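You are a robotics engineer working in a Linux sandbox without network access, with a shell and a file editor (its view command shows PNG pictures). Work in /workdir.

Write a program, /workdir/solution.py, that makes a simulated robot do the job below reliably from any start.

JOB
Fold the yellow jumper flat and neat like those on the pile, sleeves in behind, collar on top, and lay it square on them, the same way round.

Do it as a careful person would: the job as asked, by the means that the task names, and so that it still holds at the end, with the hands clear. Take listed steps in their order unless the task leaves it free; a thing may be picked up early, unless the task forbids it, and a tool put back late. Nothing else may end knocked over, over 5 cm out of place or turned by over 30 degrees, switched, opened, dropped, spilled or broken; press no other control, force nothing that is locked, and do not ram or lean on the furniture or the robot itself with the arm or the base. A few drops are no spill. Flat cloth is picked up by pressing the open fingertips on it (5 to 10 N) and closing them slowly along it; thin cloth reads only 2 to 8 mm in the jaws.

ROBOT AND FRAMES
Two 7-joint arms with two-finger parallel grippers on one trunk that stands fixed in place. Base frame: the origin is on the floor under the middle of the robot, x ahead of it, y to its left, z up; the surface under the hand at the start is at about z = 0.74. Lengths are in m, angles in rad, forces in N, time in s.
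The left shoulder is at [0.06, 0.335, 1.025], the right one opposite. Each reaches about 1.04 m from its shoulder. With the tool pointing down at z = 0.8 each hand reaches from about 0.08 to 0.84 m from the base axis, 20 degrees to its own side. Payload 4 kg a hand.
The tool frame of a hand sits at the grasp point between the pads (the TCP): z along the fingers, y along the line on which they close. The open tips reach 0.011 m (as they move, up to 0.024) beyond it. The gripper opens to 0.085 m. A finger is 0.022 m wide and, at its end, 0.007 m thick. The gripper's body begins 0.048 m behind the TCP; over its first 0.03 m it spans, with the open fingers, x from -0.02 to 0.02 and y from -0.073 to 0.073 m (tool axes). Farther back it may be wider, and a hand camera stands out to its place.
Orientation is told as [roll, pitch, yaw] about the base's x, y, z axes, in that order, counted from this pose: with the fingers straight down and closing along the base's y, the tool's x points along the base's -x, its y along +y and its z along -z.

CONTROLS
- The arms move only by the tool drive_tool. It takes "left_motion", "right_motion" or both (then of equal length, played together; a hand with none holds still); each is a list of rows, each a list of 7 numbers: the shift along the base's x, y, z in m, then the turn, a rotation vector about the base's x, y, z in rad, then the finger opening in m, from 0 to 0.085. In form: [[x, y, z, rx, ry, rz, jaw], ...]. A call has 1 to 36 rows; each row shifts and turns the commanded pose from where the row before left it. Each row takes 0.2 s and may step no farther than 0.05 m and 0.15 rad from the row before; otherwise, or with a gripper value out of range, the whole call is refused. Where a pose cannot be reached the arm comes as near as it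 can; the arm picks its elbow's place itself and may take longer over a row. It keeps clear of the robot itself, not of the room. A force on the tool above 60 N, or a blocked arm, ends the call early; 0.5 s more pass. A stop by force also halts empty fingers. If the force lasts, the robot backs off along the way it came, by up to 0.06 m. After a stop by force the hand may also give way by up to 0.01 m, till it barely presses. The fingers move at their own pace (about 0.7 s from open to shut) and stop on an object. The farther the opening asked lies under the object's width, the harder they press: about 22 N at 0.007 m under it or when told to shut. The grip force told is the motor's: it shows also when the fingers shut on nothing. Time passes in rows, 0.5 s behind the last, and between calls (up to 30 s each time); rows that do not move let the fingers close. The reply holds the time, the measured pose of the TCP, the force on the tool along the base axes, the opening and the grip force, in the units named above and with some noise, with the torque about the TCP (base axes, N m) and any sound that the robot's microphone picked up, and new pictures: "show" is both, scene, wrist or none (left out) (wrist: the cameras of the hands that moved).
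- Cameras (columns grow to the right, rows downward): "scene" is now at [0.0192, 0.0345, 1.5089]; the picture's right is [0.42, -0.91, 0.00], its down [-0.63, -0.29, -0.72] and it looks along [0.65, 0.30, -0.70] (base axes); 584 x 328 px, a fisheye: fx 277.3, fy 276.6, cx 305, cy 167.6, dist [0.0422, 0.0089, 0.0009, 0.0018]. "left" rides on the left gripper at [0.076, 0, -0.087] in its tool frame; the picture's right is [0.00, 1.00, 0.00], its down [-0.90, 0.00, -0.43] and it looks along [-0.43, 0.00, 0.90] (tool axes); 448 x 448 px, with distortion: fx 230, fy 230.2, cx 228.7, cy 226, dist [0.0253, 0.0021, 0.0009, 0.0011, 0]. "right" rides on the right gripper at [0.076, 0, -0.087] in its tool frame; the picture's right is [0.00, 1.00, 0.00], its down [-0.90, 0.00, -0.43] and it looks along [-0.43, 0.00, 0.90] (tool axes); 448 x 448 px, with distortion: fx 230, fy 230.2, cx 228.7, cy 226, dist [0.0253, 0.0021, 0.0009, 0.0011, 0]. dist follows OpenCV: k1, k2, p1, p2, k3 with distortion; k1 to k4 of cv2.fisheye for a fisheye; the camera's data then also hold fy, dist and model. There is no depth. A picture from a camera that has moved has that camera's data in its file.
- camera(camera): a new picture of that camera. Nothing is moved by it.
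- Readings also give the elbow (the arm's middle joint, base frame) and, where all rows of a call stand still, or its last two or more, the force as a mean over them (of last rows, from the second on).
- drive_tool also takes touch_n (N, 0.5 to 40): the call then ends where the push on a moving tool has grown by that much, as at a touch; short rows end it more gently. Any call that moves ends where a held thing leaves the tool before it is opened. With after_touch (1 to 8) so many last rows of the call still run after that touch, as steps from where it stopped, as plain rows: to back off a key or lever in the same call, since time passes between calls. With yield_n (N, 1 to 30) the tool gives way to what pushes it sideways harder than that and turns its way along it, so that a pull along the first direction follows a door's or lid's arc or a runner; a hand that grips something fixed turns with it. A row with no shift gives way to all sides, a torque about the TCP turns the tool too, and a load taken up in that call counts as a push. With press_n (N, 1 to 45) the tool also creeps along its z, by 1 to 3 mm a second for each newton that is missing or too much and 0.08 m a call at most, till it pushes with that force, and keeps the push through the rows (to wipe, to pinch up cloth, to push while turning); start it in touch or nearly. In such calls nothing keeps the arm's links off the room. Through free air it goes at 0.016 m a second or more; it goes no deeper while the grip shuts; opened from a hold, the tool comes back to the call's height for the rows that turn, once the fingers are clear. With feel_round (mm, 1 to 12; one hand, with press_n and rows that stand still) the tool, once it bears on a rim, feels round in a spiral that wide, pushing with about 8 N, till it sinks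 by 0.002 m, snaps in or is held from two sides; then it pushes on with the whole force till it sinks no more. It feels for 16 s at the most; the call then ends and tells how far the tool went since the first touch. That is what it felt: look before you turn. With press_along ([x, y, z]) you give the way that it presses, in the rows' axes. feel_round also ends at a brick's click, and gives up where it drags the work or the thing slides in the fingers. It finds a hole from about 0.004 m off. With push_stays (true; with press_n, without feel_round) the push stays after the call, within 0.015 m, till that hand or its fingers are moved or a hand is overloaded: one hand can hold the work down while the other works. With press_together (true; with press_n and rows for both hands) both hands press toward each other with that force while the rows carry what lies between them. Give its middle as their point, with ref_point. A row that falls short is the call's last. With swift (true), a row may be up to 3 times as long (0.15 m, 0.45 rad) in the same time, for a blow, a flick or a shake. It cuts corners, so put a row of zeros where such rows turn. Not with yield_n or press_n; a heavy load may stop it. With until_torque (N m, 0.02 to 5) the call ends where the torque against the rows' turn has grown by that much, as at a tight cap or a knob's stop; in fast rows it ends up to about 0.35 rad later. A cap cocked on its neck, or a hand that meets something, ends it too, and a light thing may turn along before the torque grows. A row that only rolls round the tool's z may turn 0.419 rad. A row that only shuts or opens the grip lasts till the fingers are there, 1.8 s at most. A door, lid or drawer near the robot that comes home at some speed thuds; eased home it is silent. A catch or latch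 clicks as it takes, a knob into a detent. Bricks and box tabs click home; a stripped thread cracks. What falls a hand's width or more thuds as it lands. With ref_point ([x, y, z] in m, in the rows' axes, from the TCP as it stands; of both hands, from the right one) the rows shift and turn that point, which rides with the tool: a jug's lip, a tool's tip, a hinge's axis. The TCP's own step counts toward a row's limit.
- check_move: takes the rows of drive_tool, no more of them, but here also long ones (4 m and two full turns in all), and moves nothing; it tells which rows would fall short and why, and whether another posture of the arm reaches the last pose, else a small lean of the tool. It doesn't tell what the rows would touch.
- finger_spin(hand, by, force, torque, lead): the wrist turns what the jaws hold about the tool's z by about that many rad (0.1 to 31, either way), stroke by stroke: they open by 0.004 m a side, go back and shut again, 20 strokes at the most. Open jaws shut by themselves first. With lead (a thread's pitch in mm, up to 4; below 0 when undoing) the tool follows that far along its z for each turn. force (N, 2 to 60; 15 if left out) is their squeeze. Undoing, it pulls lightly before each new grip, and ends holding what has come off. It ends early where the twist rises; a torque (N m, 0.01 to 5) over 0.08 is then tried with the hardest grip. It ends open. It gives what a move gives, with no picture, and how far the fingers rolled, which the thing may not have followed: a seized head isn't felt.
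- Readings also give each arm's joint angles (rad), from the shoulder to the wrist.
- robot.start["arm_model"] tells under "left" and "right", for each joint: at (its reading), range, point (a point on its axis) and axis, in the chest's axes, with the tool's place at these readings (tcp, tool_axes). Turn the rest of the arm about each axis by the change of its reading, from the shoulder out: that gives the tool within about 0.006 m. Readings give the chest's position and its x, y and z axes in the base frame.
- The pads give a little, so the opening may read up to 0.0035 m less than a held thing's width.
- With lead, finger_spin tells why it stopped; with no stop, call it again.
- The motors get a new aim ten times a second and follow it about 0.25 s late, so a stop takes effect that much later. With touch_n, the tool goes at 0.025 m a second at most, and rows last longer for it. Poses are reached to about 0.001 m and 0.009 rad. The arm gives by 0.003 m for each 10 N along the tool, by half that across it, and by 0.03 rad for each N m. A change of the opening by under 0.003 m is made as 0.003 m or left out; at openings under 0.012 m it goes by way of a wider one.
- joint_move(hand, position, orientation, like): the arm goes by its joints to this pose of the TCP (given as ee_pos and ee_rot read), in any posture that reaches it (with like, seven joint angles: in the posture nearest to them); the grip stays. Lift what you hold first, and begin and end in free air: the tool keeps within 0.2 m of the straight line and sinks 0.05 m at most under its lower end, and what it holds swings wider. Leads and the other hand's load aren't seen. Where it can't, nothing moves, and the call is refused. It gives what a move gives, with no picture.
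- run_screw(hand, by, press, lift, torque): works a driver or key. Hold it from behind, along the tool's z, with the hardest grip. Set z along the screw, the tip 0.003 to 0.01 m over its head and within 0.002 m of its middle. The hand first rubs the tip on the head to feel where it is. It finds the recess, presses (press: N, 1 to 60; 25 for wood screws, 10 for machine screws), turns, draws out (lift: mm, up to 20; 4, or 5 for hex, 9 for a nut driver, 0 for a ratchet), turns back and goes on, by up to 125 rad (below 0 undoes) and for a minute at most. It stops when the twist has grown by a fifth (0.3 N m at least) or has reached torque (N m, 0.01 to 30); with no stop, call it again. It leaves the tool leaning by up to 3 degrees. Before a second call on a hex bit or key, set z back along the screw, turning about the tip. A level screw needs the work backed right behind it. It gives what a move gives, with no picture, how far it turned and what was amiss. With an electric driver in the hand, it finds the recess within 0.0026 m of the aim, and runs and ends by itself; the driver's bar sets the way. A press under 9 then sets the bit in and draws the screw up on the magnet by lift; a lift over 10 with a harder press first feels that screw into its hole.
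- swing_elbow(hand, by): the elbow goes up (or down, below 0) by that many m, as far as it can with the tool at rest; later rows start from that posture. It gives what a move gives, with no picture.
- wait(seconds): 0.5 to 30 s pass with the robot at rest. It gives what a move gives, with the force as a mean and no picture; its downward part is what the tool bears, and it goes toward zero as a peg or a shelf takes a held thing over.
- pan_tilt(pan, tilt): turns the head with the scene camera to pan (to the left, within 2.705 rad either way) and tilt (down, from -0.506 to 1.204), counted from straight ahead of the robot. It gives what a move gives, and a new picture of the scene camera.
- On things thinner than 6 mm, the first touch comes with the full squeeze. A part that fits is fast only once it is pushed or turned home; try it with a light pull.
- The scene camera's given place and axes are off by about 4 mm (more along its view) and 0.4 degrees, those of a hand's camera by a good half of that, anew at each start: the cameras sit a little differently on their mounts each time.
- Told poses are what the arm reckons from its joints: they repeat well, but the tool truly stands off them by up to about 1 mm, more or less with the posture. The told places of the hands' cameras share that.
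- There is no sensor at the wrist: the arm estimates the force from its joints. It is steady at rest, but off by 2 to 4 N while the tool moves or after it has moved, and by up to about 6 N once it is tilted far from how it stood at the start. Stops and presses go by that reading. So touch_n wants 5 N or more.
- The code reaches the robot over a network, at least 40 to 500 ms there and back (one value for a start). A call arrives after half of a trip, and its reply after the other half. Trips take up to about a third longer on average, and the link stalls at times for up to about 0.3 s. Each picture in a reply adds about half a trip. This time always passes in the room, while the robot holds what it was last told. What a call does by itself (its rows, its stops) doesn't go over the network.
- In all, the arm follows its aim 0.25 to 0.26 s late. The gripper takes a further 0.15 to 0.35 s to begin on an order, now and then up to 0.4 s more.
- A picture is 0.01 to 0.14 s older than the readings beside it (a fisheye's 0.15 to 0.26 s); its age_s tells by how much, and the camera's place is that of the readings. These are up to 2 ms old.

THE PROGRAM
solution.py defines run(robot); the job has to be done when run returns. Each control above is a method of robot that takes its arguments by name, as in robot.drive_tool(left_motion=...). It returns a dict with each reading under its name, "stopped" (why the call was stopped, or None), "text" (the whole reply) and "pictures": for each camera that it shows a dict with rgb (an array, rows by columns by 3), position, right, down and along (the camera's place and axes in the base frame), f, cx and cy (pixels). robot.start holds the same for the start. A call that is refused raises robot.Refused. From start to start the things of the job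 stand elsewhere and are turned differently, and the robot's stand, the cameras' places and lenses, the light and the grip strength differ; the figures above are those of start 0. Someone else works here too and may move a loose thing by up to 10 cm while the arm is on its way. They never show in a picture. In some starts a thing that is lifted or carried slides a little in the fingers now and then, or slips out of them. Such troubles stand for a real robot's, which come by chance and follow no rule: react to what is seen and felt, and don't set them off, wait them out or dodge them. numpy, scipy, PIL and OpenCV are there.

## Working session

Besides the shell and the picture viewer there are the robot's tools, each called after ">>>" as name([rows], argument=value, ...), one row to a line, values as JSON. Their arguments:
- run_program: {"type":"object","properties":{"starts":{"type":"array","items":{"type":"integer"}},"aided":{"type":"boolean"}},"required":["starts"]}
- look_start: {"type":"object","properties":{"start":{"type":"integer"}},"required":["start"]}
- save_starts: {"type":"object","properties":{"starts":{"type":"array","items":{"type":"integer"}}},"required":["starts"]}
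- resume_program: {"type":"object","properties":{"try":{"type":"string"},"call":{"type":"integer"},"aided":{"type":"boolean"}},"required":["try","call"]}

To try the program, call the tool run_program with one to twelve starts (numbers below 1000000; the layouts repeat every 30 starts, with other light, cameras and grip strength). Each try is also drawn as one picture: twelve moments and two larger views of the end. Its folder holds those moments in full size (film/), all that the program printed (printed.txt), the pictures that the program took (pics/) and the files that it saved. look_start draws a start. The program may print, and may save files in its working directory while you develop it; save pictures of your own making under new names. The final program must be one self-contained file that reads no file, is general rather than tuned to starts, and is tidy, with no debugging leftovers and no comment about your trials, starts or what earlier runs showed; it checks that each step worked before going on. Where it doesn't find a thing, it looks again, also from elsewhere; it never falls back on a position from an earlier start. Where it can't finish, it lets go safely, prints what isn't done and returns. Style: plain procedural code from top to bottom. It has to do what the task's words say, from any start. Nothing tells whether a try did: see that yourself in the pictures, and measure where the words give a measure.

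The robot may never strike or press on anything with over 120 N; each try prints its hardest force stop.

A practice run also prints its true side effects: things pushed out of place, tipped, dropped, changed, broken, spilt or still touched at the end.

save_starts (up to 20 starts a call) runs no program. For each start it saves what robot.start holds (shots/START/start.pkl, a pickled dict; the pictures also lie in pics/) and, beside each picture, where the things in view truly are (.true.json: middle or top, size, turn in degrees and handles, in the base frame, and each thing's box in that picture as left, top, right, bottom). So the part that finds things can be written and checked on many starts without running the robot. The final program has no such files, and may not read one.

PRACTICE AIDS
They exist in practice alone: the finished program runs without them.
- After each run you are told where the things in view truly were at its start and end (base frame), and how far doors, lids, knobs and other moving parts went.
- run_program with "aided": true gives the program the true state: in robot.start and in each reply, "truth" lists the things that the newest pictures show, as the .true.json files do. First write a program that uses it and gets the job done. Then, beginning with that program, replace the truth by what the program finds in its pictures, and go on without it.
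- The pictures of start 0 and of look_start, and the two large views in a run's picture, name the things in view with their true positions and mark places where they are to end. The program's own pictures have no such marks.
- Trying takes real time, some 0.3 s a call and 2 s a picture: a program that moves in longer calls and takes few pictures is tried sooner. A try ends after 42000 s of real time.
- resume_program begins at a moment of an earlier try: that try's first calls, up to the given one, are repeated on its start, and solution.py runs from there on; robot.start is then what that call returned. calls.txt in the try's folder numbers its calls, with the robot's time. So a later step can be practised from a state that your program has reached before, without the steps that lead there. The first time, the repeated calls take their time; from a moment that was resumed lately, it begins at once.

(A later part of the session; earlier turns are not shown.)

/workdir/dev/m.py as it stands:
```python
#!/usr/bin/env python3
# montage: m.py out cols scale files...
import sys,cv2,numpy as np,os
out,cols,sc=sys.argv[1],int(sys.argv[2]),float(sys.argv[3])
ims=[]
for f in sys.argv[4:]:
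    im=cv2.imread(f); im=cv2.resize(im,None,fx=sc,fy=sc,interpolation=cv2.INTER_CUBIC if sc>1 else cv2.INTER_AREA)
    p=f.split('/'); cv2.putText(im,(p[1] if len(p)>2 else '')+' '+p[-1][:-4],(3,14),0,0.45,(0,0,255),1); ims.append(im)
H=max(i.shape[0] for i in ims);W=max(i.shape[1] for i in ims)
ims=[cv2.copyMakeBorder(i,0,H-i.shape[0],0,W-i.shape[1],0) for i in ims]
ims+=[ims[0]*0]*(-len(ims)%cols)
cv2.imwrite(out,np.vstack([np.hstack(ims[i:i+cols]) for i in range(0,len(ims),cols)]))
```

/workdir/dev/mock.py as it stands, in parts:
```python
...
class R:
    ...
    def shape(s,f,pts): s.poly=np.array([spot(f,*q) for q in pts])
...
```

```bash
cd /workdir/dev; cat z.py; cat pk.py; ls ../runs/012_start50 | grep png | tr '\n' ' '
```

```text
#!/usr/bin/env python3
# z.py out run cols half px start:n ... : zoomed top views, turned into the body frame, with a 5 cm grid of ticks
import sys,glob,re,cv2,numpy as np; sys.path.insert(0,'/workdir/dev'); import cam
out,run,cols,half,px=sys.argv[1],sys.argv[2],int(sys.argv[3]),float(sys.argv[4]),int(sys.argv[5]); ims=[]
for a in sys.argv[6:]:
    s,n,*o=a.split(':'); d=f'runs/{run}_start{s}'; p=cam.load(glob.glob(f'{d}/{int(n):03d}_*.png')[0]); log=open(d+'/log.txt').read()
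    num=lambda l:np.array([float(x) for x in re.findall(r'-?\d+\.\d*',l)])
    if o and o[0]=='p': b=num([l for l in log.split('\n') if l.startswith('pile')][-1]); c=b[:2]; z=.805; v0=0
    else:
        head=log[:log.index('pic %03d_'%int(n))+600]; b=num([l for l in head.split('\n') if l.startswith('body')][-1]); v0=float(o[0]) if o else .18; c=b[:2]+v0*b[2:4]; z=.746+.008*(v0>.2)
    ax=b[2:4]; lf=np.array([-ax[1],ax[0]]); t=np.linspace(half,-half,px); V,U=np.meshgrid(t,t,indexing='ij'); P=c+V[...,None]*ax+U[...,None]*lf
    uv=cam.project(p,np.dstack([P,V*0+z])).astype(np.float32); im=cv2.remap(p['rgb'],uv[...,0],uv[...,1],cv2.INTER_CUBIC)[...,::-1].copy()
    im=cv2.convertScaleAbs(im,alpha=140/max(np.median(im[...,1]),60)); k=lambda x:int((half-x)/2/half*(px-1))
    for x in np.arange(-.4,.41,.05): cv2.line(im,(k(x),px-1),(k(x),px-(14 if abs(x)<.01 else 6)),(255,255,255),1); cv2.line(im,(0,k(x-v0)),(14 if abs(x)<.01 else 6,k(x-v0)),(255,255,255),1)
    for x in (-.092,.092):
        for y in range(0,px,12): cv2.line(im,(k(x),y),(k(x),y+2),(255,0,0),1)
    cv2.putText(im,s+' '+n,(16,12),0,.45,(0,0,255),1); ims.append(im)
ims+=[ims[0]*0]*(-len(ims)%cols); cv2.imwrite(out,np.vstack([np.hstack(ims[i:i+cols]) for i in range(0,len(ims),cols)]))
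#!/usr/bin/env python3
# pk.py out run cols half px start:n[:p] : top views around the packet (from the cloth mask) or the pile
import sys,glob,re,cv2,numpy as np; sys.path.insert(0,'/workdir/dev'); import cam
out,run,cols,half,px=sys.argv[1],sys.argv[2],int(sys.argv[3]),float(sys.argv[4]),int(sys.argv[5]); ims=[]
num=lambda l:np.array([float(x) for x in re.findall(r'-?\d+\.\d*',l)])
for a in sys.argv[6:]:
    s,n,*o=a.split(':'); d=f'runs/{run}_start{s}'; log=open(d+'/log.txt').read()
    if n=='': ims.append(np.zeros((px,px,3),np.uint8)); continue
    n=int(n) if int(n)>0 else int(sorted(glob.glob(d+'/[0-9]*.png'))[-1].split('/')[-1][:3])
    p=cam.load(glob.glob(f'{d}/{n:03d}_*.png')[0]); head=log[:log.index('pic %03d_'%n)+600]
    if o and o[0] in 'pP': b=num([l for l in head.split('\n') if l.startswith('pile')][-1]); c=b[:2]; z=.803 if o[0]=='p' else .791
    else:
        b=num([l for l in head.split('\n') if l.startswith('body')][-1]); P=np.argwhere(np.load(f'{d}/{n:03d}_cloth.npz')['mask'])*.002+[.1,-.9]; c=P.mean(0); z=.752
    ax=b[2:4]; lf=np.array([-ax[1],ax[0]]); t=np.linspace(half,-half,px); V,U=np.meshgrid(t,t,indexing='ij'); P=c+V[...,None]*ax+U[...,None]*lf
    uv=cam.project(p,np.dstack([P,V*0+z])).astype(np.float32); im=cv2.remap(p['rgb'],uv[...,0],uv[...,1],cv2.INTER_CUBIC)[...,::-1].copy()
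    im=cv2.convertScaleAbs(im,alpha=140/max(np.median(im[...,1]),60)); k=lambda x:int((half-x)/2/half*(px-1))
    for x in (-.092,.092):
        for y in range(0,px,12): cv2.line(im,(k(x),y),(k(x),y+2),(255,0,0),1); cv2.line(im,(y,k(x)),(y+2,k(x)),(255,0,0),1)
    cv2.putText(im,f'{s} {n}',(4,12),0,.45,(0,0,255),1); ims.append(im)
ims+=[ims[0]*0]*(-len(ims)%cols); cv2.imwrite(out,np.vstack([np.hstack(ims[i:i+cols]) for i in range(0,len(ims),cols)]))
001_survey_scene.png 002_measure_pile_left.png 003_look_scene.png 004_look_left.png 005_hover_right.png 006_close_on_right.png 007_take_lowest_end_scene.png 008_hover_left.png 009_close_on_left.png 010_lay_by_cuffs_scene.png 011_look_scene.png 012_look_left.png 013_hover_right.png 014_hover_left.png 015_close_on_right.png 016_close_on_left.png 017_look_scene.png 018_look_left.png 019_hover_left.png 020_close_on_left.png 021_look_scene.png 022_look_left.png 023_hover_left.png 024_close_on_left.png 025_look_scene.png 026_look_left.png 027_hover_left.png 028_close_on_left.png 029_look_scene.png 030_look_left.png 031_hover_left.png 032_close_on_left.png 033_look_scene.png 034_look_left.png 035_hover_left.png 036_close_on_left.png 037_look_scene.png 038_look_left.png 039_look_scene.png 040_look_left.png 041_look_scene.png 042_look_left.png 043_look_scene.png 044_look_left.png 045_side_views_left.png film.png 
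```

```bash
cd /workdir; for s in 30 33 45 50 56 39; do echo $s $(ls runs/012_start$s | grep 'look_[lr].*png' | cut -c1-3 | tr '\n' ' '); done; python3 dev/z.py dev/o.png 012 4 0.4 380 30:12 30:18 30:22 30:30 33:12 33:18 33:22 33:34 45:12 45:18 45:30 45:38 50:12 50:18 50:30 50:38
```

```text
30 004 012 018 022 026 030 035 038 041
33 004 012 018 023 028 033 038 043 046 049 052
45 004 012 018 022 026 030 034 038 040 043 045
50 004 012 018 022 026 030 034 038 040 042 044
56 004 012 018 022 026 030 034 038 041
39 004 012 018 022 026 030 034 038 042 046 050 053 059 062
```

View /workdir/dev/o.png

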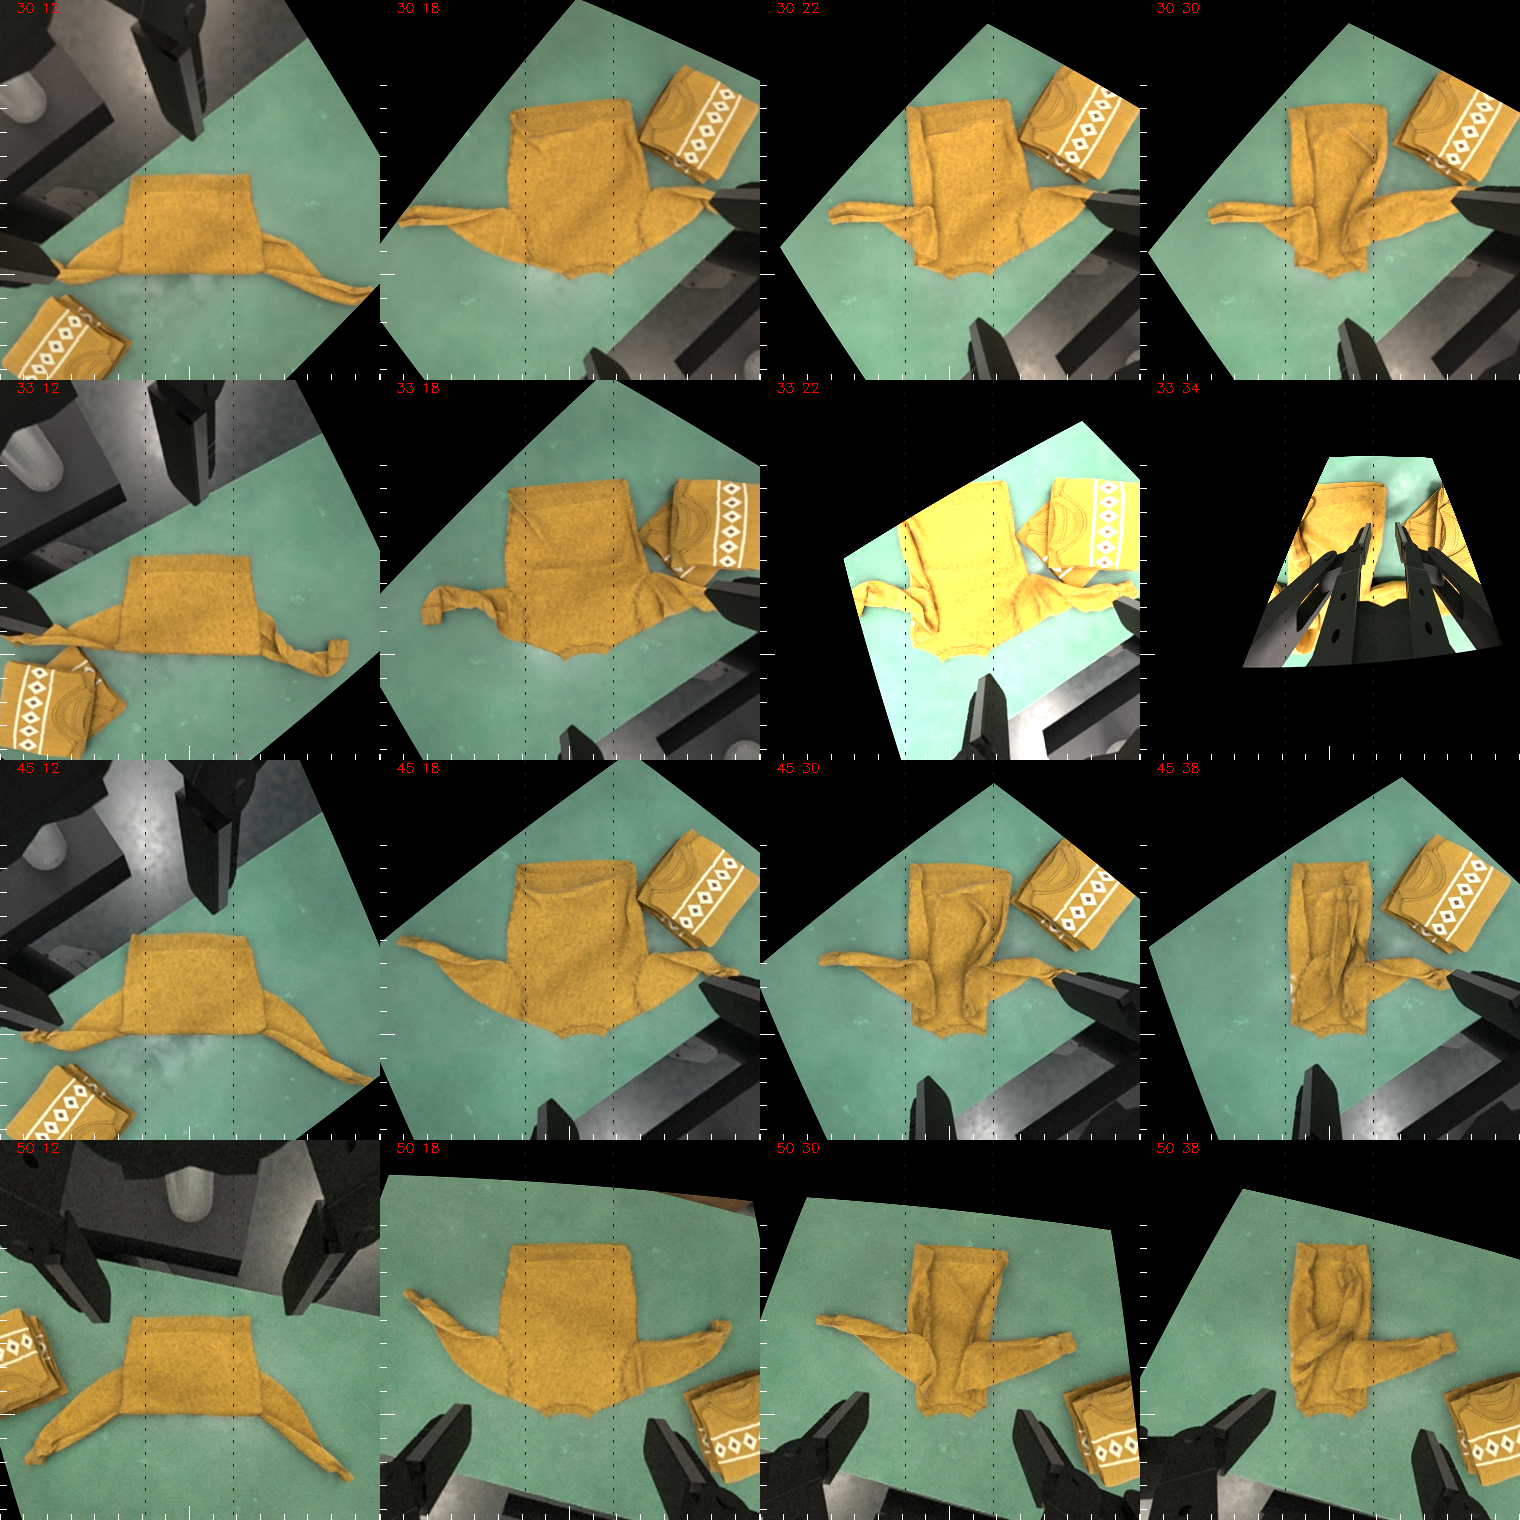

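```bash
cd /workdir/runs; for s in 44 35 32 54 37 40 39; do echo "== $s $(head -1 012_start$s/log.txt) looks: $(ls 012_start$s | grep 'look_[lr].*png' | cut -c1-3 | tr '\n' ' ')"; grep -v '| l\|| r\|  pic\|^shift\|^place\|^truth\|^hem \[\|^body\|^side' 012_start$s/log.txt | cut -c1-170 | sed -n '/^handier/,$p' | sed 's/array//g; s/np.float64//g'; done
```

```text
== 44 {'layout': 10} looks: 004 012 018 022 026 030 034 038 042 049 
handier (([0.423, 0.054]), ([-0.999, -0.053])) (([0.423, 0.054]), ([-0.999, -0.053])) 0.0001 0.0001
top 0.186 hem 0.189 [0.089 0.077] draw 0.16 {'left': np.True_, 'right': np.True_}
GRIP r 3.0 lean 0.13 yaw off 0.00
GRIP l 3.7 lean 0.13 yaw off 0.00
packet (([0.475, 0.063]), ([-1.   , -0.011])) [0.192 0.182] fill 0.929 (([ 0.019, -0.021]), (0.25829345522650593))
SETBACK the packet is not neat
== 35 {'layout': 23} looks: 004 013 019 023 027 031 035 039 043 050 
handier (([0.434, 0.098]), ([-0.999, -0.046])) (([0.434, 0.098]), ([-0.999, -0.046])) 0.0303 0.0303
top 0.186 hem 0.189 [0.081 0.075] draw 0.12 {'left': np.True_, 'right': np.True_}
GRIP r 4.0 lean 0.13 yaw off 0.00
GRIP l 2.9 lean 0.13 yaw off 0.00
packet (([0.456, 0.105]), ([-1.   , -0.008])) [0.178 0.178] fill 0.9426 (([ 0.012, -0.021]), (0.18851007142672715))
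handier (([0.456, 0.105]), ([-1.   , -0.008])) (([0.456, 0.105]), ([-1.   , -0.008])) 0.0264 0.0264
pile (([0.6  , 0.481]), ([-0.873,  0.487]))
GRIP l 4.0 lean 0.17 yaw off 0.00 r 7.2 lean 0.17 yaw off 0.00
hem left left 0.0
hem left right 0.4375
lay 0.075 0.7 -0.5165
final [0.006 0.008] -0.1058 overhang 0.0137 [-0.086  0.1   -0.079  0.091]
== 32 {'layout': 16} looks: 005 014 021 026 031 036 041 046 051 059 064 
handier (([0.747, 0.072]), ([0.968, 0.251])) (([0.732, 0.072]), ([0.988, 0.153])) 0.1219 0.0262
top 0.184 hem 0.181 [0.084 0.069] draw 0.18 {'left': np.True_, 'right': np.True_}
GRIP r 3.2 lean 0.13 yaw off 0.00
GRIP l 4.0 lean 0.13 yaw off 0.00
pile (([ 0.632, -0.341]), ([ 0.986, -0.165]))
packet (([0.668, 0.054]), ([0.959, 0.284])) [0.172 0.175] fill 0.935 (([ 0.   , -0.026]), (3.0791863868016787))
handier (([0.668, 0.054]), ([0.959, 0.284])) (([0.623, 0.024]), ([0.996, 0.088])) 0.3589 0.0481
pile (([ 0.633, -0.341]), ([ 0.986, -0.165]))
packet (([0.63 , 0.031]), ([0.995, 0.096])) [0.171 0.177] fill 0.9243 (([-0.001, -0.028]), (3.071527002148679))
handier (([0.63 , 0.031]), ([0.995, 0.096])) (([0.615, 0.031]), ([0.995, 0.096])) 0.0605 0.0128
pile (([ 0.633, -0.342]), ([ 0.987, -0.16 ]))
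GRIP l 8.5 lean 0.17 yaw off 0.00 r 7.9 lean 0.17 yaw off 0.00
hem left left 0.0
hem left right 0.0
lay 0.075 0.7 -0.2569
final [0.005 0.007] 0.0046 overhang 0.0068 [-0.087  0.091 -0.087  0.093]
== 54 {'layout': 18} looks: 005 013 019 023 027 031 035 039 043 050 
handier (([0.72 , 0.156]), ([0.995, 0.1  ])) (([0.69 , 0.156]), ([0.995, 0.1  ])) 0.1277 0.0332
top 0.182 hem 0.189 [0.082 0.075] draw 0.18 {'left': np.True_, 'right': np.True_}
GRIP r 2.4 lean 0.13 yaw off 0.00
GRIP l 3.2 lean 0.13 yaw off 0.00
packet (([0.643, 0.149]), ([0.995, 0.102])) [0.172 0.177] fill 0.9358 (([-0.003, -0.013]), (2.9786665823180343))
handier (([0.643, 0.149]), ([0.995, 0.102])) (([0.583, 0.089]), ([0.995, 0.102])) 0.4313 0.0549
SETBACK a move was stopped: stopped in row 2 (left hand): the held thing left the tool; the commanded pose is now the measured one
== 37 {'layout': 6} looks: 005 014 021 026 031 036 041 046 054 
handier (([0.712, 0.054]), ([0.997, 0.082])) (([0.712, 0.054]), ([0.997, 0.082])) 0.0021 0.0021
top 0.182 hem 0.181 [0.088 0.074] draw 0.18 {'left': np.True_, 'right': np.True_}
GRIP r 3.6 lean 0.13 yaw off 0.00
GRIP l 4.0 lean 0.13 yaw off 0.00
pile (([ 0.594, -0.387]), ([0.974, 0.225]))
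packet (([0.635, 0.048]), ([0.999, 0.037])) [0.167 0.169] fill 0.9741 (([-0.   , -0.014]), (3.066155934166556))
handier (([0.635, 0.048]), ([0.999, 0.037])) (([0.62 , 0.033]), ([0.999, 0.037])) 0.0787 0.0121
pile (([ 0.595, -0.389]), ([0.977, 0.211]))
GRIP l 8.6 lean 0.17 yaw off 0.00 r 7.9 lean 0.17 yaw off 0.00
hem left left 0.0
hem left right 0.0
lay 0.075 0.7 0.1761
final [0.003 0.003] 0.0121 overhang 0.0024 [-0.086  0.087 -0.086  0.087]
== 40 {'layout': 21} looks: 004 012 018 022 026 030 034 038 042 049 
handier (([0.716, 0.179]), ([0.997, 0.073])) (([0.686, 0.164]), ([0.997, 0.073])) 0.1527 0.0286
top 0.185 hem 0.183 [0.092 0.078] draw 0.18 {'left': np.True_, 'right': np.True_}
GRIP r 2.4 lean 0.13 yaw off 0.00
GRIP l 3.6 lean 0.13 yaw off 0.00
packet (([0.639, 0.181]), ([0.998, 0.069])) [0.178 0.172] fill 0.946 (([-0.003, -0.016]), (2.970081002814224))
handier (([0.639, 0.181]), ([0.998, 0.069])) (([0.564, 0.121]), ([0.998, 0.069])) 0.4746 0.054
SETBACK a move was stopped: stopped in row 2 (left hand): the held thing left the tool; the commanded pose is now the measured one
== 39 {'layout': 15} looks: 004 012 018 022 026 030 034 038 042 046 050 053 059 062 
handier (([0.736, 0.344]), ([ 0.961, -0.276])) (([0.676, 0.254]), ([ 0.961, -0.276])) 0.9824 0.0486
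top 0.183 hem 0.183 [0.099 0.078] draw 0.14 {'left': np.False_, 'right': np.True_}
SETBACK a move was stopped: stopped in row 3 (right hand): the force on the tool passed its limit at 83 N (the readings are from after the stop); the commanded pose is no
top 0.182 hem 0.183 [0.099 0.077] draw 0.14 {'left': np.False_, 'right': np.True_}
GRIP r 0.0 lean 0.13 yaw off 0.00
GRIP r 0.0 lean 0.19 yaw off 0.00
GRIP r 0.0 lean 0.25 yaw off 0.00
SETBACK a pinch took no cloth
top 0.184 hem 0.183 [0.099 0.077] draw 0.14 {'left': np.False_, 'right': np.True_}
SETBACK a move was stopped: stopped in row 5 (right hand): the held thing left the tool; the commanded pose is now the measured one
SETBACK a fold did not work
```

```bash
cd /workdir/runs; for s in 54 40; do echo "== $s"; grep -B9 -A3 '^SETBACK' 012_start$s/log.txt | cut -c1-260 | sed 's/stopped in row/ROW/; s/; the commanded pose is now the measured one//; s/ j\[[^]]*\]//g' ; done; echo == 32; grep -A12 '^handier' 012_start32/log.txt | grep -v '^truth' | cut -c1-200| sed 's/ j\[[^]]*\]//g' | sed -n 14,28p; echo == 30; grep -B22 -m1 '^SETBACK' 012_start30/log.txt | cut -c1-260 | sed 's/stopped in row/ROW/; s/; the commanded pose is now the measured one//; s/ j\[[^]]*\]//g';  echo == 56; grep -B6 -m2 '^SETBACK' 012_start56/log.txt | cut -c1-260 | sed 's/stopped in row/ROW/; s/; the commanded pose is now the measured one//; s/ j\[[^]]*\]//g'; echo == 39; grep -B22 -m1 '^SETBACK' 012_start39/log.txt | cut -c1-260 | sed 's/stopped in row/ROW/; s/; the commanded pose is now the measured one//; s/ j\[[^]]*\]//g'
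```

```text
== 54
packet (array([0.643, 0.149]), array([0.995, 0.102])) [0.172 0.177] fill 0.9358 (array([-0.003, -0.013]), np.float64(2.9786665823180343))
handier (array([0.643, 0.149]), array([0.995, 0.102])) (array([0.583, 0.089]), array([0.995, 0.102])) 0.4313 0.0549
hover t=366.5 real=2230  | l [0.643 0.15  0.818] err 0.001 F[1, 1, 1] gap 79.9/0
  pic 051_hover_left
press_on t=367.8 real=2243  | l [0.644 0.15  0.764] err 0.005 F[0, 1, 10] gap 81.2/3
press_on t=368.5 real=2255  | l [0.644 0.15  0.765] err 0.003 F[1, 1, 8] gap 80.8/2
slide t=371.1 real=2295  | l [0.585 0.091 0.765] err 0.004 F[3, 1, 7] gap 81.6/2
  pic 052_slide_left
slide t=372.2 real=2309 ROW 2 (left hand): the held thing left the tool | l [0.583 0.09  0.821] err 0.001 F[0, 2, 2] gap 79.9/0
SETBACK a move was stopped: ROW 2 (left hand): the held thing left the tool
let_go t=375.2 real=2314  | l [0.582 0.091 0.892] err 0.001 F[1, 0, 0] gap 29.5/0
put_down t=378.8 real=2317  | l [0.33  0.709 1.06 ] err 0.001 F[0, -1, 2] gap 85.3/0
side_views t=381.3 real=2319  | r [ 0.6   -0.323  0.94 ] err 0.001 F[1, 0, 0] gap 85.3/0
== 40
handier (array([0.639, 0.181]), array([0.998, 0.069])) (array([0.564, 0.121]), array([0.998, 0.069])) 0.4746 0.054
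hover t=344.6 real=2161  | l [0.641 0.18  0.818] err 0.002 F[0, 0, 0] gap 80.0/0
  pic 050_hover_left
press_on t=345.9 real=2174  | l [0.641 0.179 0.765] err 0.006 F[-4, -1, 10] gap 81.6/3
press_on t=346.6 real=2187  | l [0.642 0.179 0.765] err 0.005 F[-4, -2, 8] gap 81.1/3
press_on t=347.4 real=2199  | l [0.641 0.179 0.766] err 0.004 F[-3, -2, 6] gap 80.8/2
slide t=349.9 real=2238  | l [0.567 0.12  0.765] err 0.004 F[1, 1, 5] gap 81.6/2
  pic 051_slide_left
slide t=351.0 real=2251 ROW 2 (left hand): the held thing left the tool | l [0.566 0.12  0.823] err 0.002 F[0, 0, -1] gap 80.0/0
SETBACK a move was stopped: ROW 2 (left hand): the held thing left the tool
let_go t=353.7 real=2255  | l [0.566 0.119 0.893] err 0.000 F[-1, 0, -1] gap 30.0/0
put_down t=357.4 real=2258  | l [0.33  0.735 1.061] err 0.001 F[0, 0, 0] gap 85.2/0
side_views t=360.5 real=2260  | r [ 0.533 -0.249  0.939] err 0.001 F[0, 0, 0] gap 85.2/0
== 32
--
handier (array([0.668, 0.054]), array([0.959, 0.284])) (array([0.623, 0.024]), array([0.996, 0.088])) 0.3589 0.0481
hover t=414.0 real=2253  | l [0.67  0.052 0.818] err 0.003 F[1, 1, 0] gap 80.5/0
  pic 060_hover_left
press_on t=415.3 real=2265  | l [0.67  0.051 0.765] err 0.007 F[-1, 1, 8] gap 81.2/3
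press_on t=416.1 real=2277  | l [0.67  0.051 0.766] err 0.006 F[0, 1, 8] gap 81.2/2
press_on t=416.9 real=2288  | l [0.67  0.051 0.766] err 0.006 F[0, 1, 7] gap 80.8/2
slide t=418.5 real=2314  | l [0.626 0.022 0.765] err 0.005 F[1, 2, 6] gap 81.5/1
  pic 061_slide_left
slide t=419.6 real=2327  | l [0.625 0.023 0.822] err 0.003 F[0, 1, -1] gap 80.5/0
park t=420.6 real=2330  | l [0.624 0.022 0.88 ] err 0.002 F[0, 1, 2] gap 80.5/0
park t=424.1 real=2332  | l [0.33  0.574 1.061] err 0.001 F[1, -1, 2] gap 85.1/0 | r [ 0.33  -0.526  1.061] err 0.001 F[2, 2, -1] gap 85.1/0 j[-0.2, 0.1, 0.4, 1
  pic 062_look_scene
measure_pile t=427.7 real=2337  | r [ 0.551 -0.316  1.019] err 0.001 F[2, 0, -2] gap 85.1/0
--
== 30
body [0.497 0.484] [ 0.72  -0.694] moved [-0.002  0.     0.001] 0.7197
side -1 [117. 123. 120. 127. 125. 122.]
hover t=229.3 real=1506  | l [0.623 0.187 0.813] err 0.003 F[1, -2, 3] gap 36.4/0
  pic 031_hover_left
shift [-0.002 -0.002] agreement 0.9247665
press_on t=230.5 real=1512  | l [0.626 0.186 0.771] err 0.011 F[6, -1, 12] gap 38.2/0
close_on t=232.8 real=1535  | l [0.632 0.196 0.766] err 0.004 F[-3, -2, 6] gap 0.0/24
close_on t=234.3 real=1553  | l [0.632 0.199 0.771] err 0.001 F[0, 0, -1] gap 0.0/24
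  pic 032_close_on_left
GRIP l 0.0 lean 0.03 yaw off 0.00
pinch t=236.3 real=1565  | l [0.632 0.2   0.791] err 0.001 F[1, 0, 0] gap 35.6/0
press_on t=238.2 real=1579  | l [0.622 0.185 0.777] err 0.014 F[-5, 0, 22] gap 40.3/5
press_on t=239.0 real=1585  | l [0.622 0.185 0.778] err 0.011 F[-2, -2, 17] gap 40.0/4
press_on t=239.8 real=1589  | l [0.623 0.186 0.778] err 0.009 F[0, -2, 13] gap 39.2/2
close_on t=241.9 real=1602  | l [0.636 0.194 0.784] err 0.015 F[-2, -8, 17] gap 0.0/24
close_on t=242.9 real=1614  | l [0.634 0.201 0.779] err 0.015 F[0, -1, 0] gap 0.0/24
  pic 033_close_on_left
GRIP l 0.0 lean 0.09 yaw off 0.00
pinch t=244.9 real=1621  | l [0.634 0.202 0.799] err 0.001 F[0, -1, 1] gap 36.0/0
press_on t=246.7 real=1632  | l [0.625 0.187 0.779] err 0.016 F[-5, -1, 24] gap 40.3/3
press_on t=247.5 real=1639  | l [0.626 0.187 0.779] err 0.005 F[-2, -3, 14] gap 40.0/3
close_on t=249.8 real=1663 ROW 5 (left hand): the held thing left the tool | l [0.636 0.202 0.771] err 0.015 F[0, -2, 0] gap 0.0/24
SETBACK a move was stopped: ROW 5 (left hand): the held thing left the tool
== 56
press_on t=256.6 real=1644  | l [0.683 0.068 0.778] err 0.004 F[1, -3, 12] gap 44.6/3
press_on t=257.7 real=1655  | l [0.683 0.068 0.778] err 0.004 F[1, -3, 12] gap 43.9/3
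close_on t=264.4 real=1683  | l [0.691 0.082 0.778] err 0.006 F[-2, -4, 10] gap 39.6/7
close_on t=266.1 real=1692  | l [0.692 0.087 0.781] err 0.011 F[0, -2, 3] gap 33.3/8
  pic 032_close_on_left
close_on t=268.2 real=1698 ROW 1 (left hand): the held thing left the tool | l [0.692 0.087 0.783] err 0.009 F[-1, -2, 3] gap 33.3/8
SETBACK a move was stopped: ROW 1 (left hand): the held thing left the tool
--
close_on t=301.4 real=1804  | l [0.688 0.082 0.771] err 0.014 F[-2, -5, 10] gap 67.3/8
close_on t=303.2 real=1822  | l [0.69  0.087 0.775] err 0.015 F[1, -1, 7] gap 59.1/1
  pic 036_close_on_left
close_on t=315.1 real=1871  | l [0.692 0.089 0.78 ] err 0.005 F[0, -1, 3] gap 41.9/4
GRIP l 41.9 lean 0.03 yaw off 0.00
turn_over t=317.2 real=1885 ROW 4 (left hand): the held thing left the tool | l [0.707 0.117 0.795] err 0.035 F[0, 1, 5] gap 20.8/15
SETBACK a move was stopped: ROW 4 (left hand): the held thing left the tool
== 39
side 1 [82. 83. 86. 88. 90. 91. 92. 92. 92. 92. 91. 92. 91. 91. 93.]
side -1 [78. 79. 78. 78. 81. 86. 88. 90. 91. 90. 90. 88. 86. 84. 80.]
handier (array([0.736, 0.344]), array([ 0.961, -0.276])) (array([0.676, 0.254]), array([ 0.961, -0.276])) 0.9824 0.0486
hover t=370.7 real=2275  | l [0.737 0.344 0.819] err 0.001 F[-1, 0, 2] gap 80.1/0
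  pic 047_hover_left
press_on t=372.2 real=2284  | l [0.737 0.344 0.761] err 0.002 F[0, 1, 3] gap 80.4/1
press_on t=373.1 real=2296  | l [0.737 0.344 0.76 ] err 0.003 F[-2, 1, 5] gap 80.4/1
slide t=375.8 real=2327  | l [0.677 0.256 0.761] err 0.003 F[0, 2, 4] gap 80.4/2
  pic 048_slide_left
slide t=377.2 real=2340  | l [0.676 0.254 0.819] err 0.001 F[-2, 0, 1] gap 80.1/0
park t=378.5 real=2341  | l [0.676 0.254 0.881] err 0.001 F[-1, 0, 1] gap 80.1/0
park t=382.9 real=2344  | l [0.331 0.803 1.059] err 0.002 F[-1, 0, 1] gap 85.2/0 | r [ 0.33  -0.5    1.061] err 0.001 F[0, 1, 0] gap 85.2/0
  pic 049_look_scene
look t=389.0 real=2350  | l [0.643 0.283 1.061] err 0.003 F[-2, 1, 1] gap 85.2/0
  pic 050_look_left
park t=392.7 real=2353  | l [0.329 0.825 1.06 ] err 0.002 F[-1, 0, 0] gap 85.2/0 | r [ 0.33  -0.5    1.061] err 0.001 F[1, 0, 0] gap 85.2/0
body [0.504 0.312] [ 0.959 -0.283] moved [ 0.007  0.002 -0.001] 0.6736
top 0.183 hem 0.183 [0.099 0.078] draw 0.14 {'left': np.False_, 'right': np.True_}
hover t=397.8 real=2358  | r [0.493 0.254 0.811] err 0.001 F[2, 1, 2] gap 38.1/0
  pic 051_hover_right
shift [-0.008 -0.   ] agreement 0.9297831
press_on t=399.1 real=2365 ROW 3 (right hand): the force on the tool passed its limit at 83 N (the readings are from after the stop) | r [0.487 0.255 0.785] err 0.021 F[2, 1, 4] gap 38.1/0 j[0.9, 1.3, -0.6
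SETBACK a move was stopped: ROW 3 (right hand): the force on the tool passed its limit at 83 N (the readings are from after the stop)
```

```bash
cd /workdir/runs; sed -n '/^hover/,/^trail/p' 012_start33/log.txt | head -14 | cut -c1-200 | sed 's/ j\[[^]]*\]//g'; grep '^pile' 012_start56/log.txt 012_start33/log.txt; cd 012_start33; python3 ../../dev/m.py /workdir/dev/o.png 4 0.8 004_*.png 005_*.png 006_*.png 007_*.png 010_*.png 011_*.png ../012_start56/032_*.png ../012_start56/045_*.png ../012_start56/04[23]_*.png 2>&1 | tail -1; ls ../012_start56 | tail -12 | tr '\n' ' '
```

```text
hover t=44.4 real=38  | r [0.572 0.302 0.81 ] err 0.002 F[0, 0, -1] gap 56.4/0
  pic 005_hover_right
shift [-0.002 -0.002] agreement 0.8301996
press_on t=45.8 real=48  | r [0.57  0.3   0.762] err 0.003 F[1, 0, 1] gap 56.4/0
press_on t=46.6 real=51  | r [0.571 0.3   0.762] err 0.005 F[-1, -2, 6] gap 56.4/2
close_on t=49.6 real=87  | r [0.569 0.301 0.765] err 0.004 F[-3, -3, 4] gap 5.2/26
close_on t=50.5 real=106  | r [0.57  0.301 0.77 ] err 0.001 F[0, 0, -2] gap 5.2/26
  pic 006_close_on_right
GRIP r 5.2 lean 0.72 yaw off -0.21
place (np.float64(1.1163269417766095), (array([ 0.352, -0.084]), array([1., 0.])))
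take_lowest_end t=55.5 real=212  | r [ 0.371 -0.085  1.191] err 0.001 F[-1, 0, -1] gap 4.4/26
take_lowest_end t=58.9 real=272  | r [ 0.373 -0.084  1.51 ] err 0.001 F[-1, -2, 1] gap 4.4/26
take_lowest_end t=61.8 real=325  | r [ 0.692 -0.083  1.201] err 0.001 F[-1, -2, 1] gap 4.4/26
  pic 007_take_lowest_end_scene
012_start56/log.txt:pile (array([ 0.576, -0.006]), array([ 0.953, -0.302]))
012_start33/log.txt:pile (array([0.515, 0.146]), array([0.974, 0.228]))

041_look_left.png 042_side_views_right.json 042_side_views_right.png 043_side_views_right.json 043_side_views_right.png calls.txt film film.png log.txt pics printed.txt solution.py 
```

```bash
cd /workdir/runs/012_start33; cat ../../dev/m.py | head -20; python3 - <<'E'
import cv2,numpy as np,glob
fs=['004_','005_','006_','007_','010_','../012_start56/030_','../012_start56/032_','../012_start56/042_']
ims=[]
for f in fs:
    im=cv2.imread(glob.glob(f+'*.png')[0]); h,w=im.shape[:2]
    if w>h: im=im[:,128:456]
    im=cv2.resize(im,(380,380)); cv2.putText(im,f[-14:],(4,14),0,.5,(0,0,255),1); ims.append(im)
cv2.imwrite('/workdir/dev/o.png',np.vstack([np.hstack(ims[:4]),np.hstack(ims[4:])]))
E
```

```text
#!/usr/bin/env python3
# montage: m.py out cols scale files...
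import sys,cv2,numpy as np,os
out,cols,sc=sys.argv[1],int(sys.argv[2]),float(sys.argv[3])
ims=[]
for f in sys.argv[4:]:
    im=cv2.imread(f); im=cv2.resize(im,None,fx=sc,fy=sc,interpolation=cv2.INTER_CUBIC if sc>1 else cv2.INTER_AREA)
    p=f.split('/'); cv2.putText(im,(p[1] if len(p)>2 else '')+' '+p[-1][:-4],(3,14),0,0.45,(0,0,255),1); ims.append(im)
H=max(i.shape[0] for i in ims);W=max(i.shape[1] for i in ims)
ims=[cv2.copyMakeBorder(i,0,H-i.shape[0],0,W-i.shape[1],0) for i in ims]
ims+=[ims[0]*0]*(-len(ims)%cols)
cv2.imwrite(out,np.vstack([np.hstack(ims[i:i+cols]) for i in range(0,len(ims),cols)]))
```

View /workdir/dev/o.png

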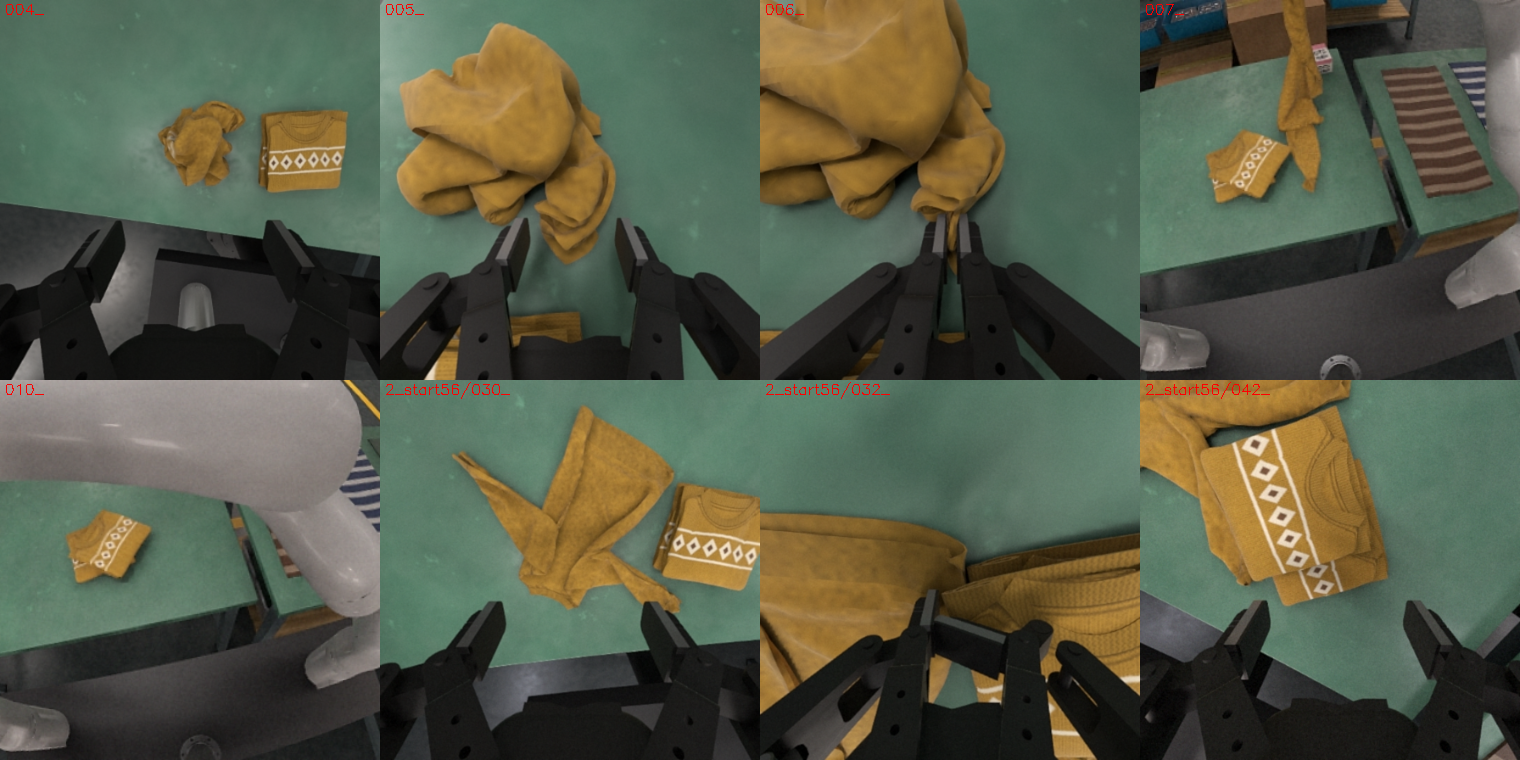

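```bash
cd /workdir; for s in 35 32 37; do ls runs/012_start$s | grep png | tail -9 | tr '\n' ' '; echo; done; python3 dev/z.py dev/a.png 012 6 0.21 255 44:42 35:43 32:51 54:43 37:46 40:42; python3 dev/pk.py dev/o.png 012 6 0.13 255 44:49 35:50 32:59 54:50 37:54 40:49 ; python3 -c "
import cv2,numpy as np
cv2.imwrite('dev/o.png',np.vstack([cv2.imread('dev/a.png'),cv2.imread('dev/o.png')]))"
```

```text
055_close_on_left.png 056_lift_packet_right.png 057_lift_packet_left.png 058_lay_on_pile_scene.png 059_lay_on_pile_right.png 060_lay_on_pile_left.png 061_square_up_left.png 062_side_views_left.png film.png 
069_close_on_left.png 070_lift_packet_right.png 071_lift_packet_left.png 072_lay_on_pile_scene.png 073_lay_on_pile_right.png 074_lay_on_pile_left.png 075_square_up_right.png 076_side_views_right.png film.png 
059_close_on_left.png 060_lift_packet_right.png 061_lift_packet_left.png 062_lay_on_pile_scene.png 063_lay_on_pile_right.png 064_lay_on_pile_left.png 065_square_up_right.png 066_side_views_right.png film.png 
```

View /workdir/dev/o.png

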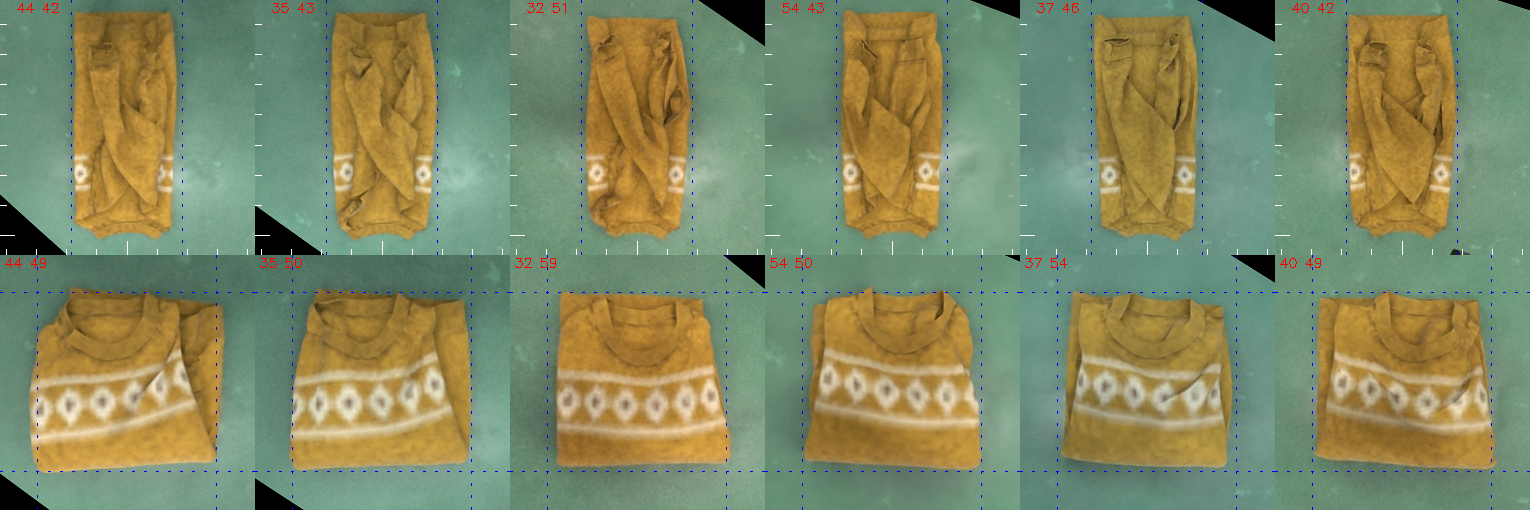

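```bash
cd /workdir/runs; for s in 44 35 54 40; do echo "== $s"; grep '^body' 012_start$s/log.txt | tail -1; sed -n '/^top/,/^let_go/p' 012_start$s/log.txt | grep -v '  pic' | cut -c1-200 | sed 's/ j\[[^]]*\]//g; s/real=[0-9]* //'; done
```

```text
== 44
body [0.605 0.063] [-0.999 -0.053] moved [-0.002 -0.     0.   ] 0.7851
top 0.186 hem 0.189 [0.089 0.077] draw 0.16 {'left': np.True_, 'right': np.True_}
hover t=299.5  | r [0.598 0.006 0.811] err 0.001 F[2, 0, -1] gap 37.7/0
shift [-0.008  0.002] agreement 0.9111281
press_on t=300.8  | r [0.59  0.008 0.767] err 0.004 F[3, 1, 3] gap 38.1/0
press_on t=301.6  | r [0.592 0.008 0.767] err 0.005 F[4, 1, 5] gap 38.5/0
press_on t=302.4  | r [0.592 0.008 0.766] err 0.006 F[4, 2, 5] gap 38.9/0
press_on t=303.2  | r [0.593 0.008 0.766] err 0.007 F[5, 1, 6] gap 38.9/1
close_on t=309.6  | r [0.573 0.007 0.767] err 0.006 F[4, 3, 8] gap 3.0/5
close_on t=310.4  | r [0.571 0.006 0.769] err 0.001 F[3, 3, 1] gap 3.0/5
GRIP r 3.0 lean 0.13 yaw off 0.00
fold_in_half t=312.3  | r [ 0.569 -0.007  0.778] err 0.002 F[0, 0, 0] gap 2.2/4
hover t=317.5  | l [0.593 0.122 0.811] err 0.001 F[0, -2, -2] gap 38.5/0
shift [-0.012 -0.004] agreement 0.905046
press_on t=318.8  | l [0.581 0.118 0.766] err 0.003 F[-1, 0, 4] gap 38.5/0
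close_on t=320.8  | l [0.562 0.115 0.769] err 0.003 F[0, -2, 6] gap 3.7/25
close_on t=321.6  | l [0.561 0.116 0.774] err 0.001 F[0, -1, 0] gap 3.7/25
GRIP l 3.7 lean 0.13 yaw off 0.00
fold_in_half t=327.4  | l [0.395 0.111 0.783] err 0.001 F[0, -2, 2] gap 3.7/26 | r [ 0.405 -0.02   0.783] err 0.000 F[0, 2, 1] gap 2.2/4 j[1.1, 0.7, 0.5
let_go t=330.4  | l [0.375 0.109 0.892] err 0.002 F[-1, -1, -1] gap 23.7/0 | r [ 0.384 -0.022  0.891] err 0.001 F[0, 2, -1] gap 23.7/0 j[1.2, 0.3, 0.4, 
== 35
body [0.616 0.106] [-0.999 -0.046] moved [0. 0. 0.] 0.847
top 0.186 hem 0.189 [0.081 0.075] draw 0.12 {'left': np.True_, 'right': np.True_}
hover t=291.0  | r [0.611 0.048 0.811] err 0.001 F[-2, 1, 0] gap 38.2/0
shift [-0.    -0.002] agreement 0.9065702
press_on t=292.2  | r [0.612 0.045 0.765] err 0.002 F[0, 0, 2] gap 38.2/0
press_on t=293.0  | r [0.613 0.045 0.765] err 0.004 F[-1, -1, 3] gap 38.5/0
press_on t=293.8  | r [0.614 0.045 0.764] err 0.006 F[-1, -1, 4] gap 38.9/1
press_on t=294.5  | r [0.615 0.045 0.764] err 0.007 F[0, -1, 6] gap 39.2/1
close_on t=297.0  | r [0.595 0.045 0.766] err 0.007 F[1, 0, 8] gap 4.3/7
close_on t=297.8  | r [0.593 0.044 0.767] err 0.002 F[1, 1, 0] gap 4.0/6
GRIP r 4.0 lean 0.13 yaw off 0.00
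fold_in_half t=299.7  | r [0.591 0.03  0.778] err 0.001 F[-3, 2, 1] gap 3.6/6
hover t=304.1  | l [0.603 0.163 0.811] err 0.001 F[-1, 0, 0] gap 38.5/0
shift [-0.    -0.008] agreement 0.90649045
press_on t=305.3  | l [0.604 0.155 0.765] err 0.002 F[-2, 1, 3] gap 38.5/1
press_on t=306.1  | l [0.604 0.155 0.765] err 0.004 F[-3, 1, 6] gap 38.5/1
press_on t=306.8  | l [0.605 0.156 0.765] err 0.005 F[-2, 1, 8] gap 38.9/1
close_on t=308.8  | l [0.587 0.154 0.767] err 0.006 F[1, 0, 8] gap 2.9/32
close_on t=309.6  | l [0.584 0.155 0.769] err 0.000 F[0, -1, -1] gap 2.9/32
GRIP l 2.9 lean 0.13 yaw off 0.00
fold_in_half t=315.1  | l [0.384 0.15  0.781] err 0.001 F[-1, -2, 1] gap 2.9/32 | r [0.384 0.021 0.784] err 0.002 F[-2, 2, 0] gap 3.6/5 j[0.9, 0.7, 0.0
let_go t=318.5  | l [0.364 0.149 0.89 ] err 0.001 F[0, 1, -1] gap 23.8/0 | r [0.363 0.019 0.89 ] err 0.002 F[-3, 1, 1] gap 24.5/0 j[1.2, 0.3, 0.3, 2.3,
== 54
body [0.538 0.138] [0.995 0.1  ] moved [-0.002 -0.    -0.   ] 0.8388
top 0.182 hem 0.189 [0.082 0.075] draw 0.18 {'left': np.True_, 'right': np.True_}
hover t=322.7  | r [0.549 0.081 0.809] err 0.001 F[1, 0, 2] gap 37.9/0
shift [-0. -0.] agreement 0.91435516
press_on t=324.0  | r [0.55  0.081 0.765] err 0.002 F[1, -2, 4] gap 37.9/0
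press_on t=324.7  | r [0.55  0.081 0.765] err 0.004 F[0, -3, 8] gap 37.9/1
close_on t=326.7  | r [0.569 0.085 0.767] err 0.004 F[-1, 0, 6] gap 2.4/20
close_on t=328.2  | r [0.568 0.083 0.77 ] err 0.001 F[0, 0, 1] gap 2.4/21
GRIP r 2.4 lean 0.13 yaw off 0.00
fold_in_half t=330.1  | r [0.571 0.069 0.777] err 0.002 F[2, -1, 0] gap 2.4/20
hover t=334.7  | l [0.548 0.198 0.811] err 0.001 F[0, 2, 0] gap 37.9/0
shift [ 0.004 -0.004] agreement 0.90061295
press_on t=335.9  | l [0.551 0.194 0.766] err 0.002 F[0, 0, 4] gap 37.9/1
press_on t=336.7  | l [0.551 0.194 0.766] err 0.003 F[0, 0, 7] gap 38.4/0
close_on t=338.7  | l [0.571 0.196 0.767] err 0.004 F[-1, 0, 6] gap 3.6/28
close_on t=340.2  | l [0.569 0.198 0.772] err 0.002 F[-1, 0, 1] gap 3.2/28
GRIP l 3.2 lean 0.13 yaw off 0.00
fold_in_half t=345.1  | l [0.704 0.226 0.782] err 0.002 F[0, 1, 1] gap 3.2/28 | r [0.717 0.087 0.778] err 0.001 F[1, 0, 1] gap 2.4/19 j[0.2, 1.3, -0.6,
let_go t=348.0  | l [0.723 0.228 0.891] err 0.002 F[2, 1, 0] gap 24.4/0 | r [0.735 0.089 0.888] err 0.003 F[1, -1, -2] gap 24.4/0 j[0.3, 1.2, -0.6, 0.5
== 40
body [0.534 0.166] [0.997 0.073] moved [0. 0. 0.] 0.8061
top 0.185 hem 0.183 [0.092 0.078] draw 0.18 {'left': np.True_, 'right': np.True_}
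hover t=300.8  | r [0.549 0.109 0.81 ] err 0.000 F[-1, 1, 0] gap 37.9/0
shift [-0.002 -0.002] agreement 0.9163545
press_on t=302.0  | r [0.546 0.107 0.766] err 0.002 F[-1, 2, 2] gap 38.4/0
press_on t=302.8  | r [0.546 0.107 0.765] err 0.004 F[-2, 0, 7] gap 38.4/1
close_on t=305.4  | r [0.566 0.109 0.767] err 0.004 F[-1, 1, 5] gap 2.4/29
close_on t=306.4  | r [0.565 0.108 0.771] err 0.000 F[0, 2, -1] gap 2.4/29
GRIP r 2.4 lean 0.13 yaw off 0.00
fold_in_half t=308.2  | r [0.569 0.095 0.779] err 0.001 F[0, 2, 0] gap 2.4/29
hover t=312.9  | l [0.544 0.225 0.811] err 0.001 F[-2, -1, 2] gap 38.4/0
shift [ 0.01  -0.002] agreement 0.9097116
press_on t=314.1  | l [0.554 0.223 0.766] err 0.003 F[-2, 2, 5] gap 38.4/0
press_on t=314.8  | l [0.555 0.223 0.766] err 0.005 F[-4, 2, 9] gap 38.9/1
close_on t=317.0  | l [0.573 0.223 0.768] err 0.005 F[-4, 0, 8] gap 6.5/5
close_on t=317.8  | l [0.573 0.224 0.772] err 0.001 F[-2, 0, 1] gap 5.6/3
close_on t=319.6  | l [0.573 0.224 0.772] err 0.002 F[-2, 0, 2] gap 3.6/29
GRIP l 3.6 lean 0.13 yaw off 0.00
fold_in_half t=324.3  | l [0.702 0.253 0.782] err 0.001 F[0, -1, 2] gap 3.6/29 | r [0.697 0.11  0.779] err 0.001 F[0, 2, 2] gap 1.9/28 j[0.3, 1.3, -0.6
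let_go t=327.2  | l [0.723 0.255 0.891] err 0.001 F[-1, 0, 0] gap 23.6/0 | r [0.718 0.112 0.891] err 0.001 F[1, 2, 1] gap 24.0/0 j[0.3, 1.2, -0.6, 0.5,
```

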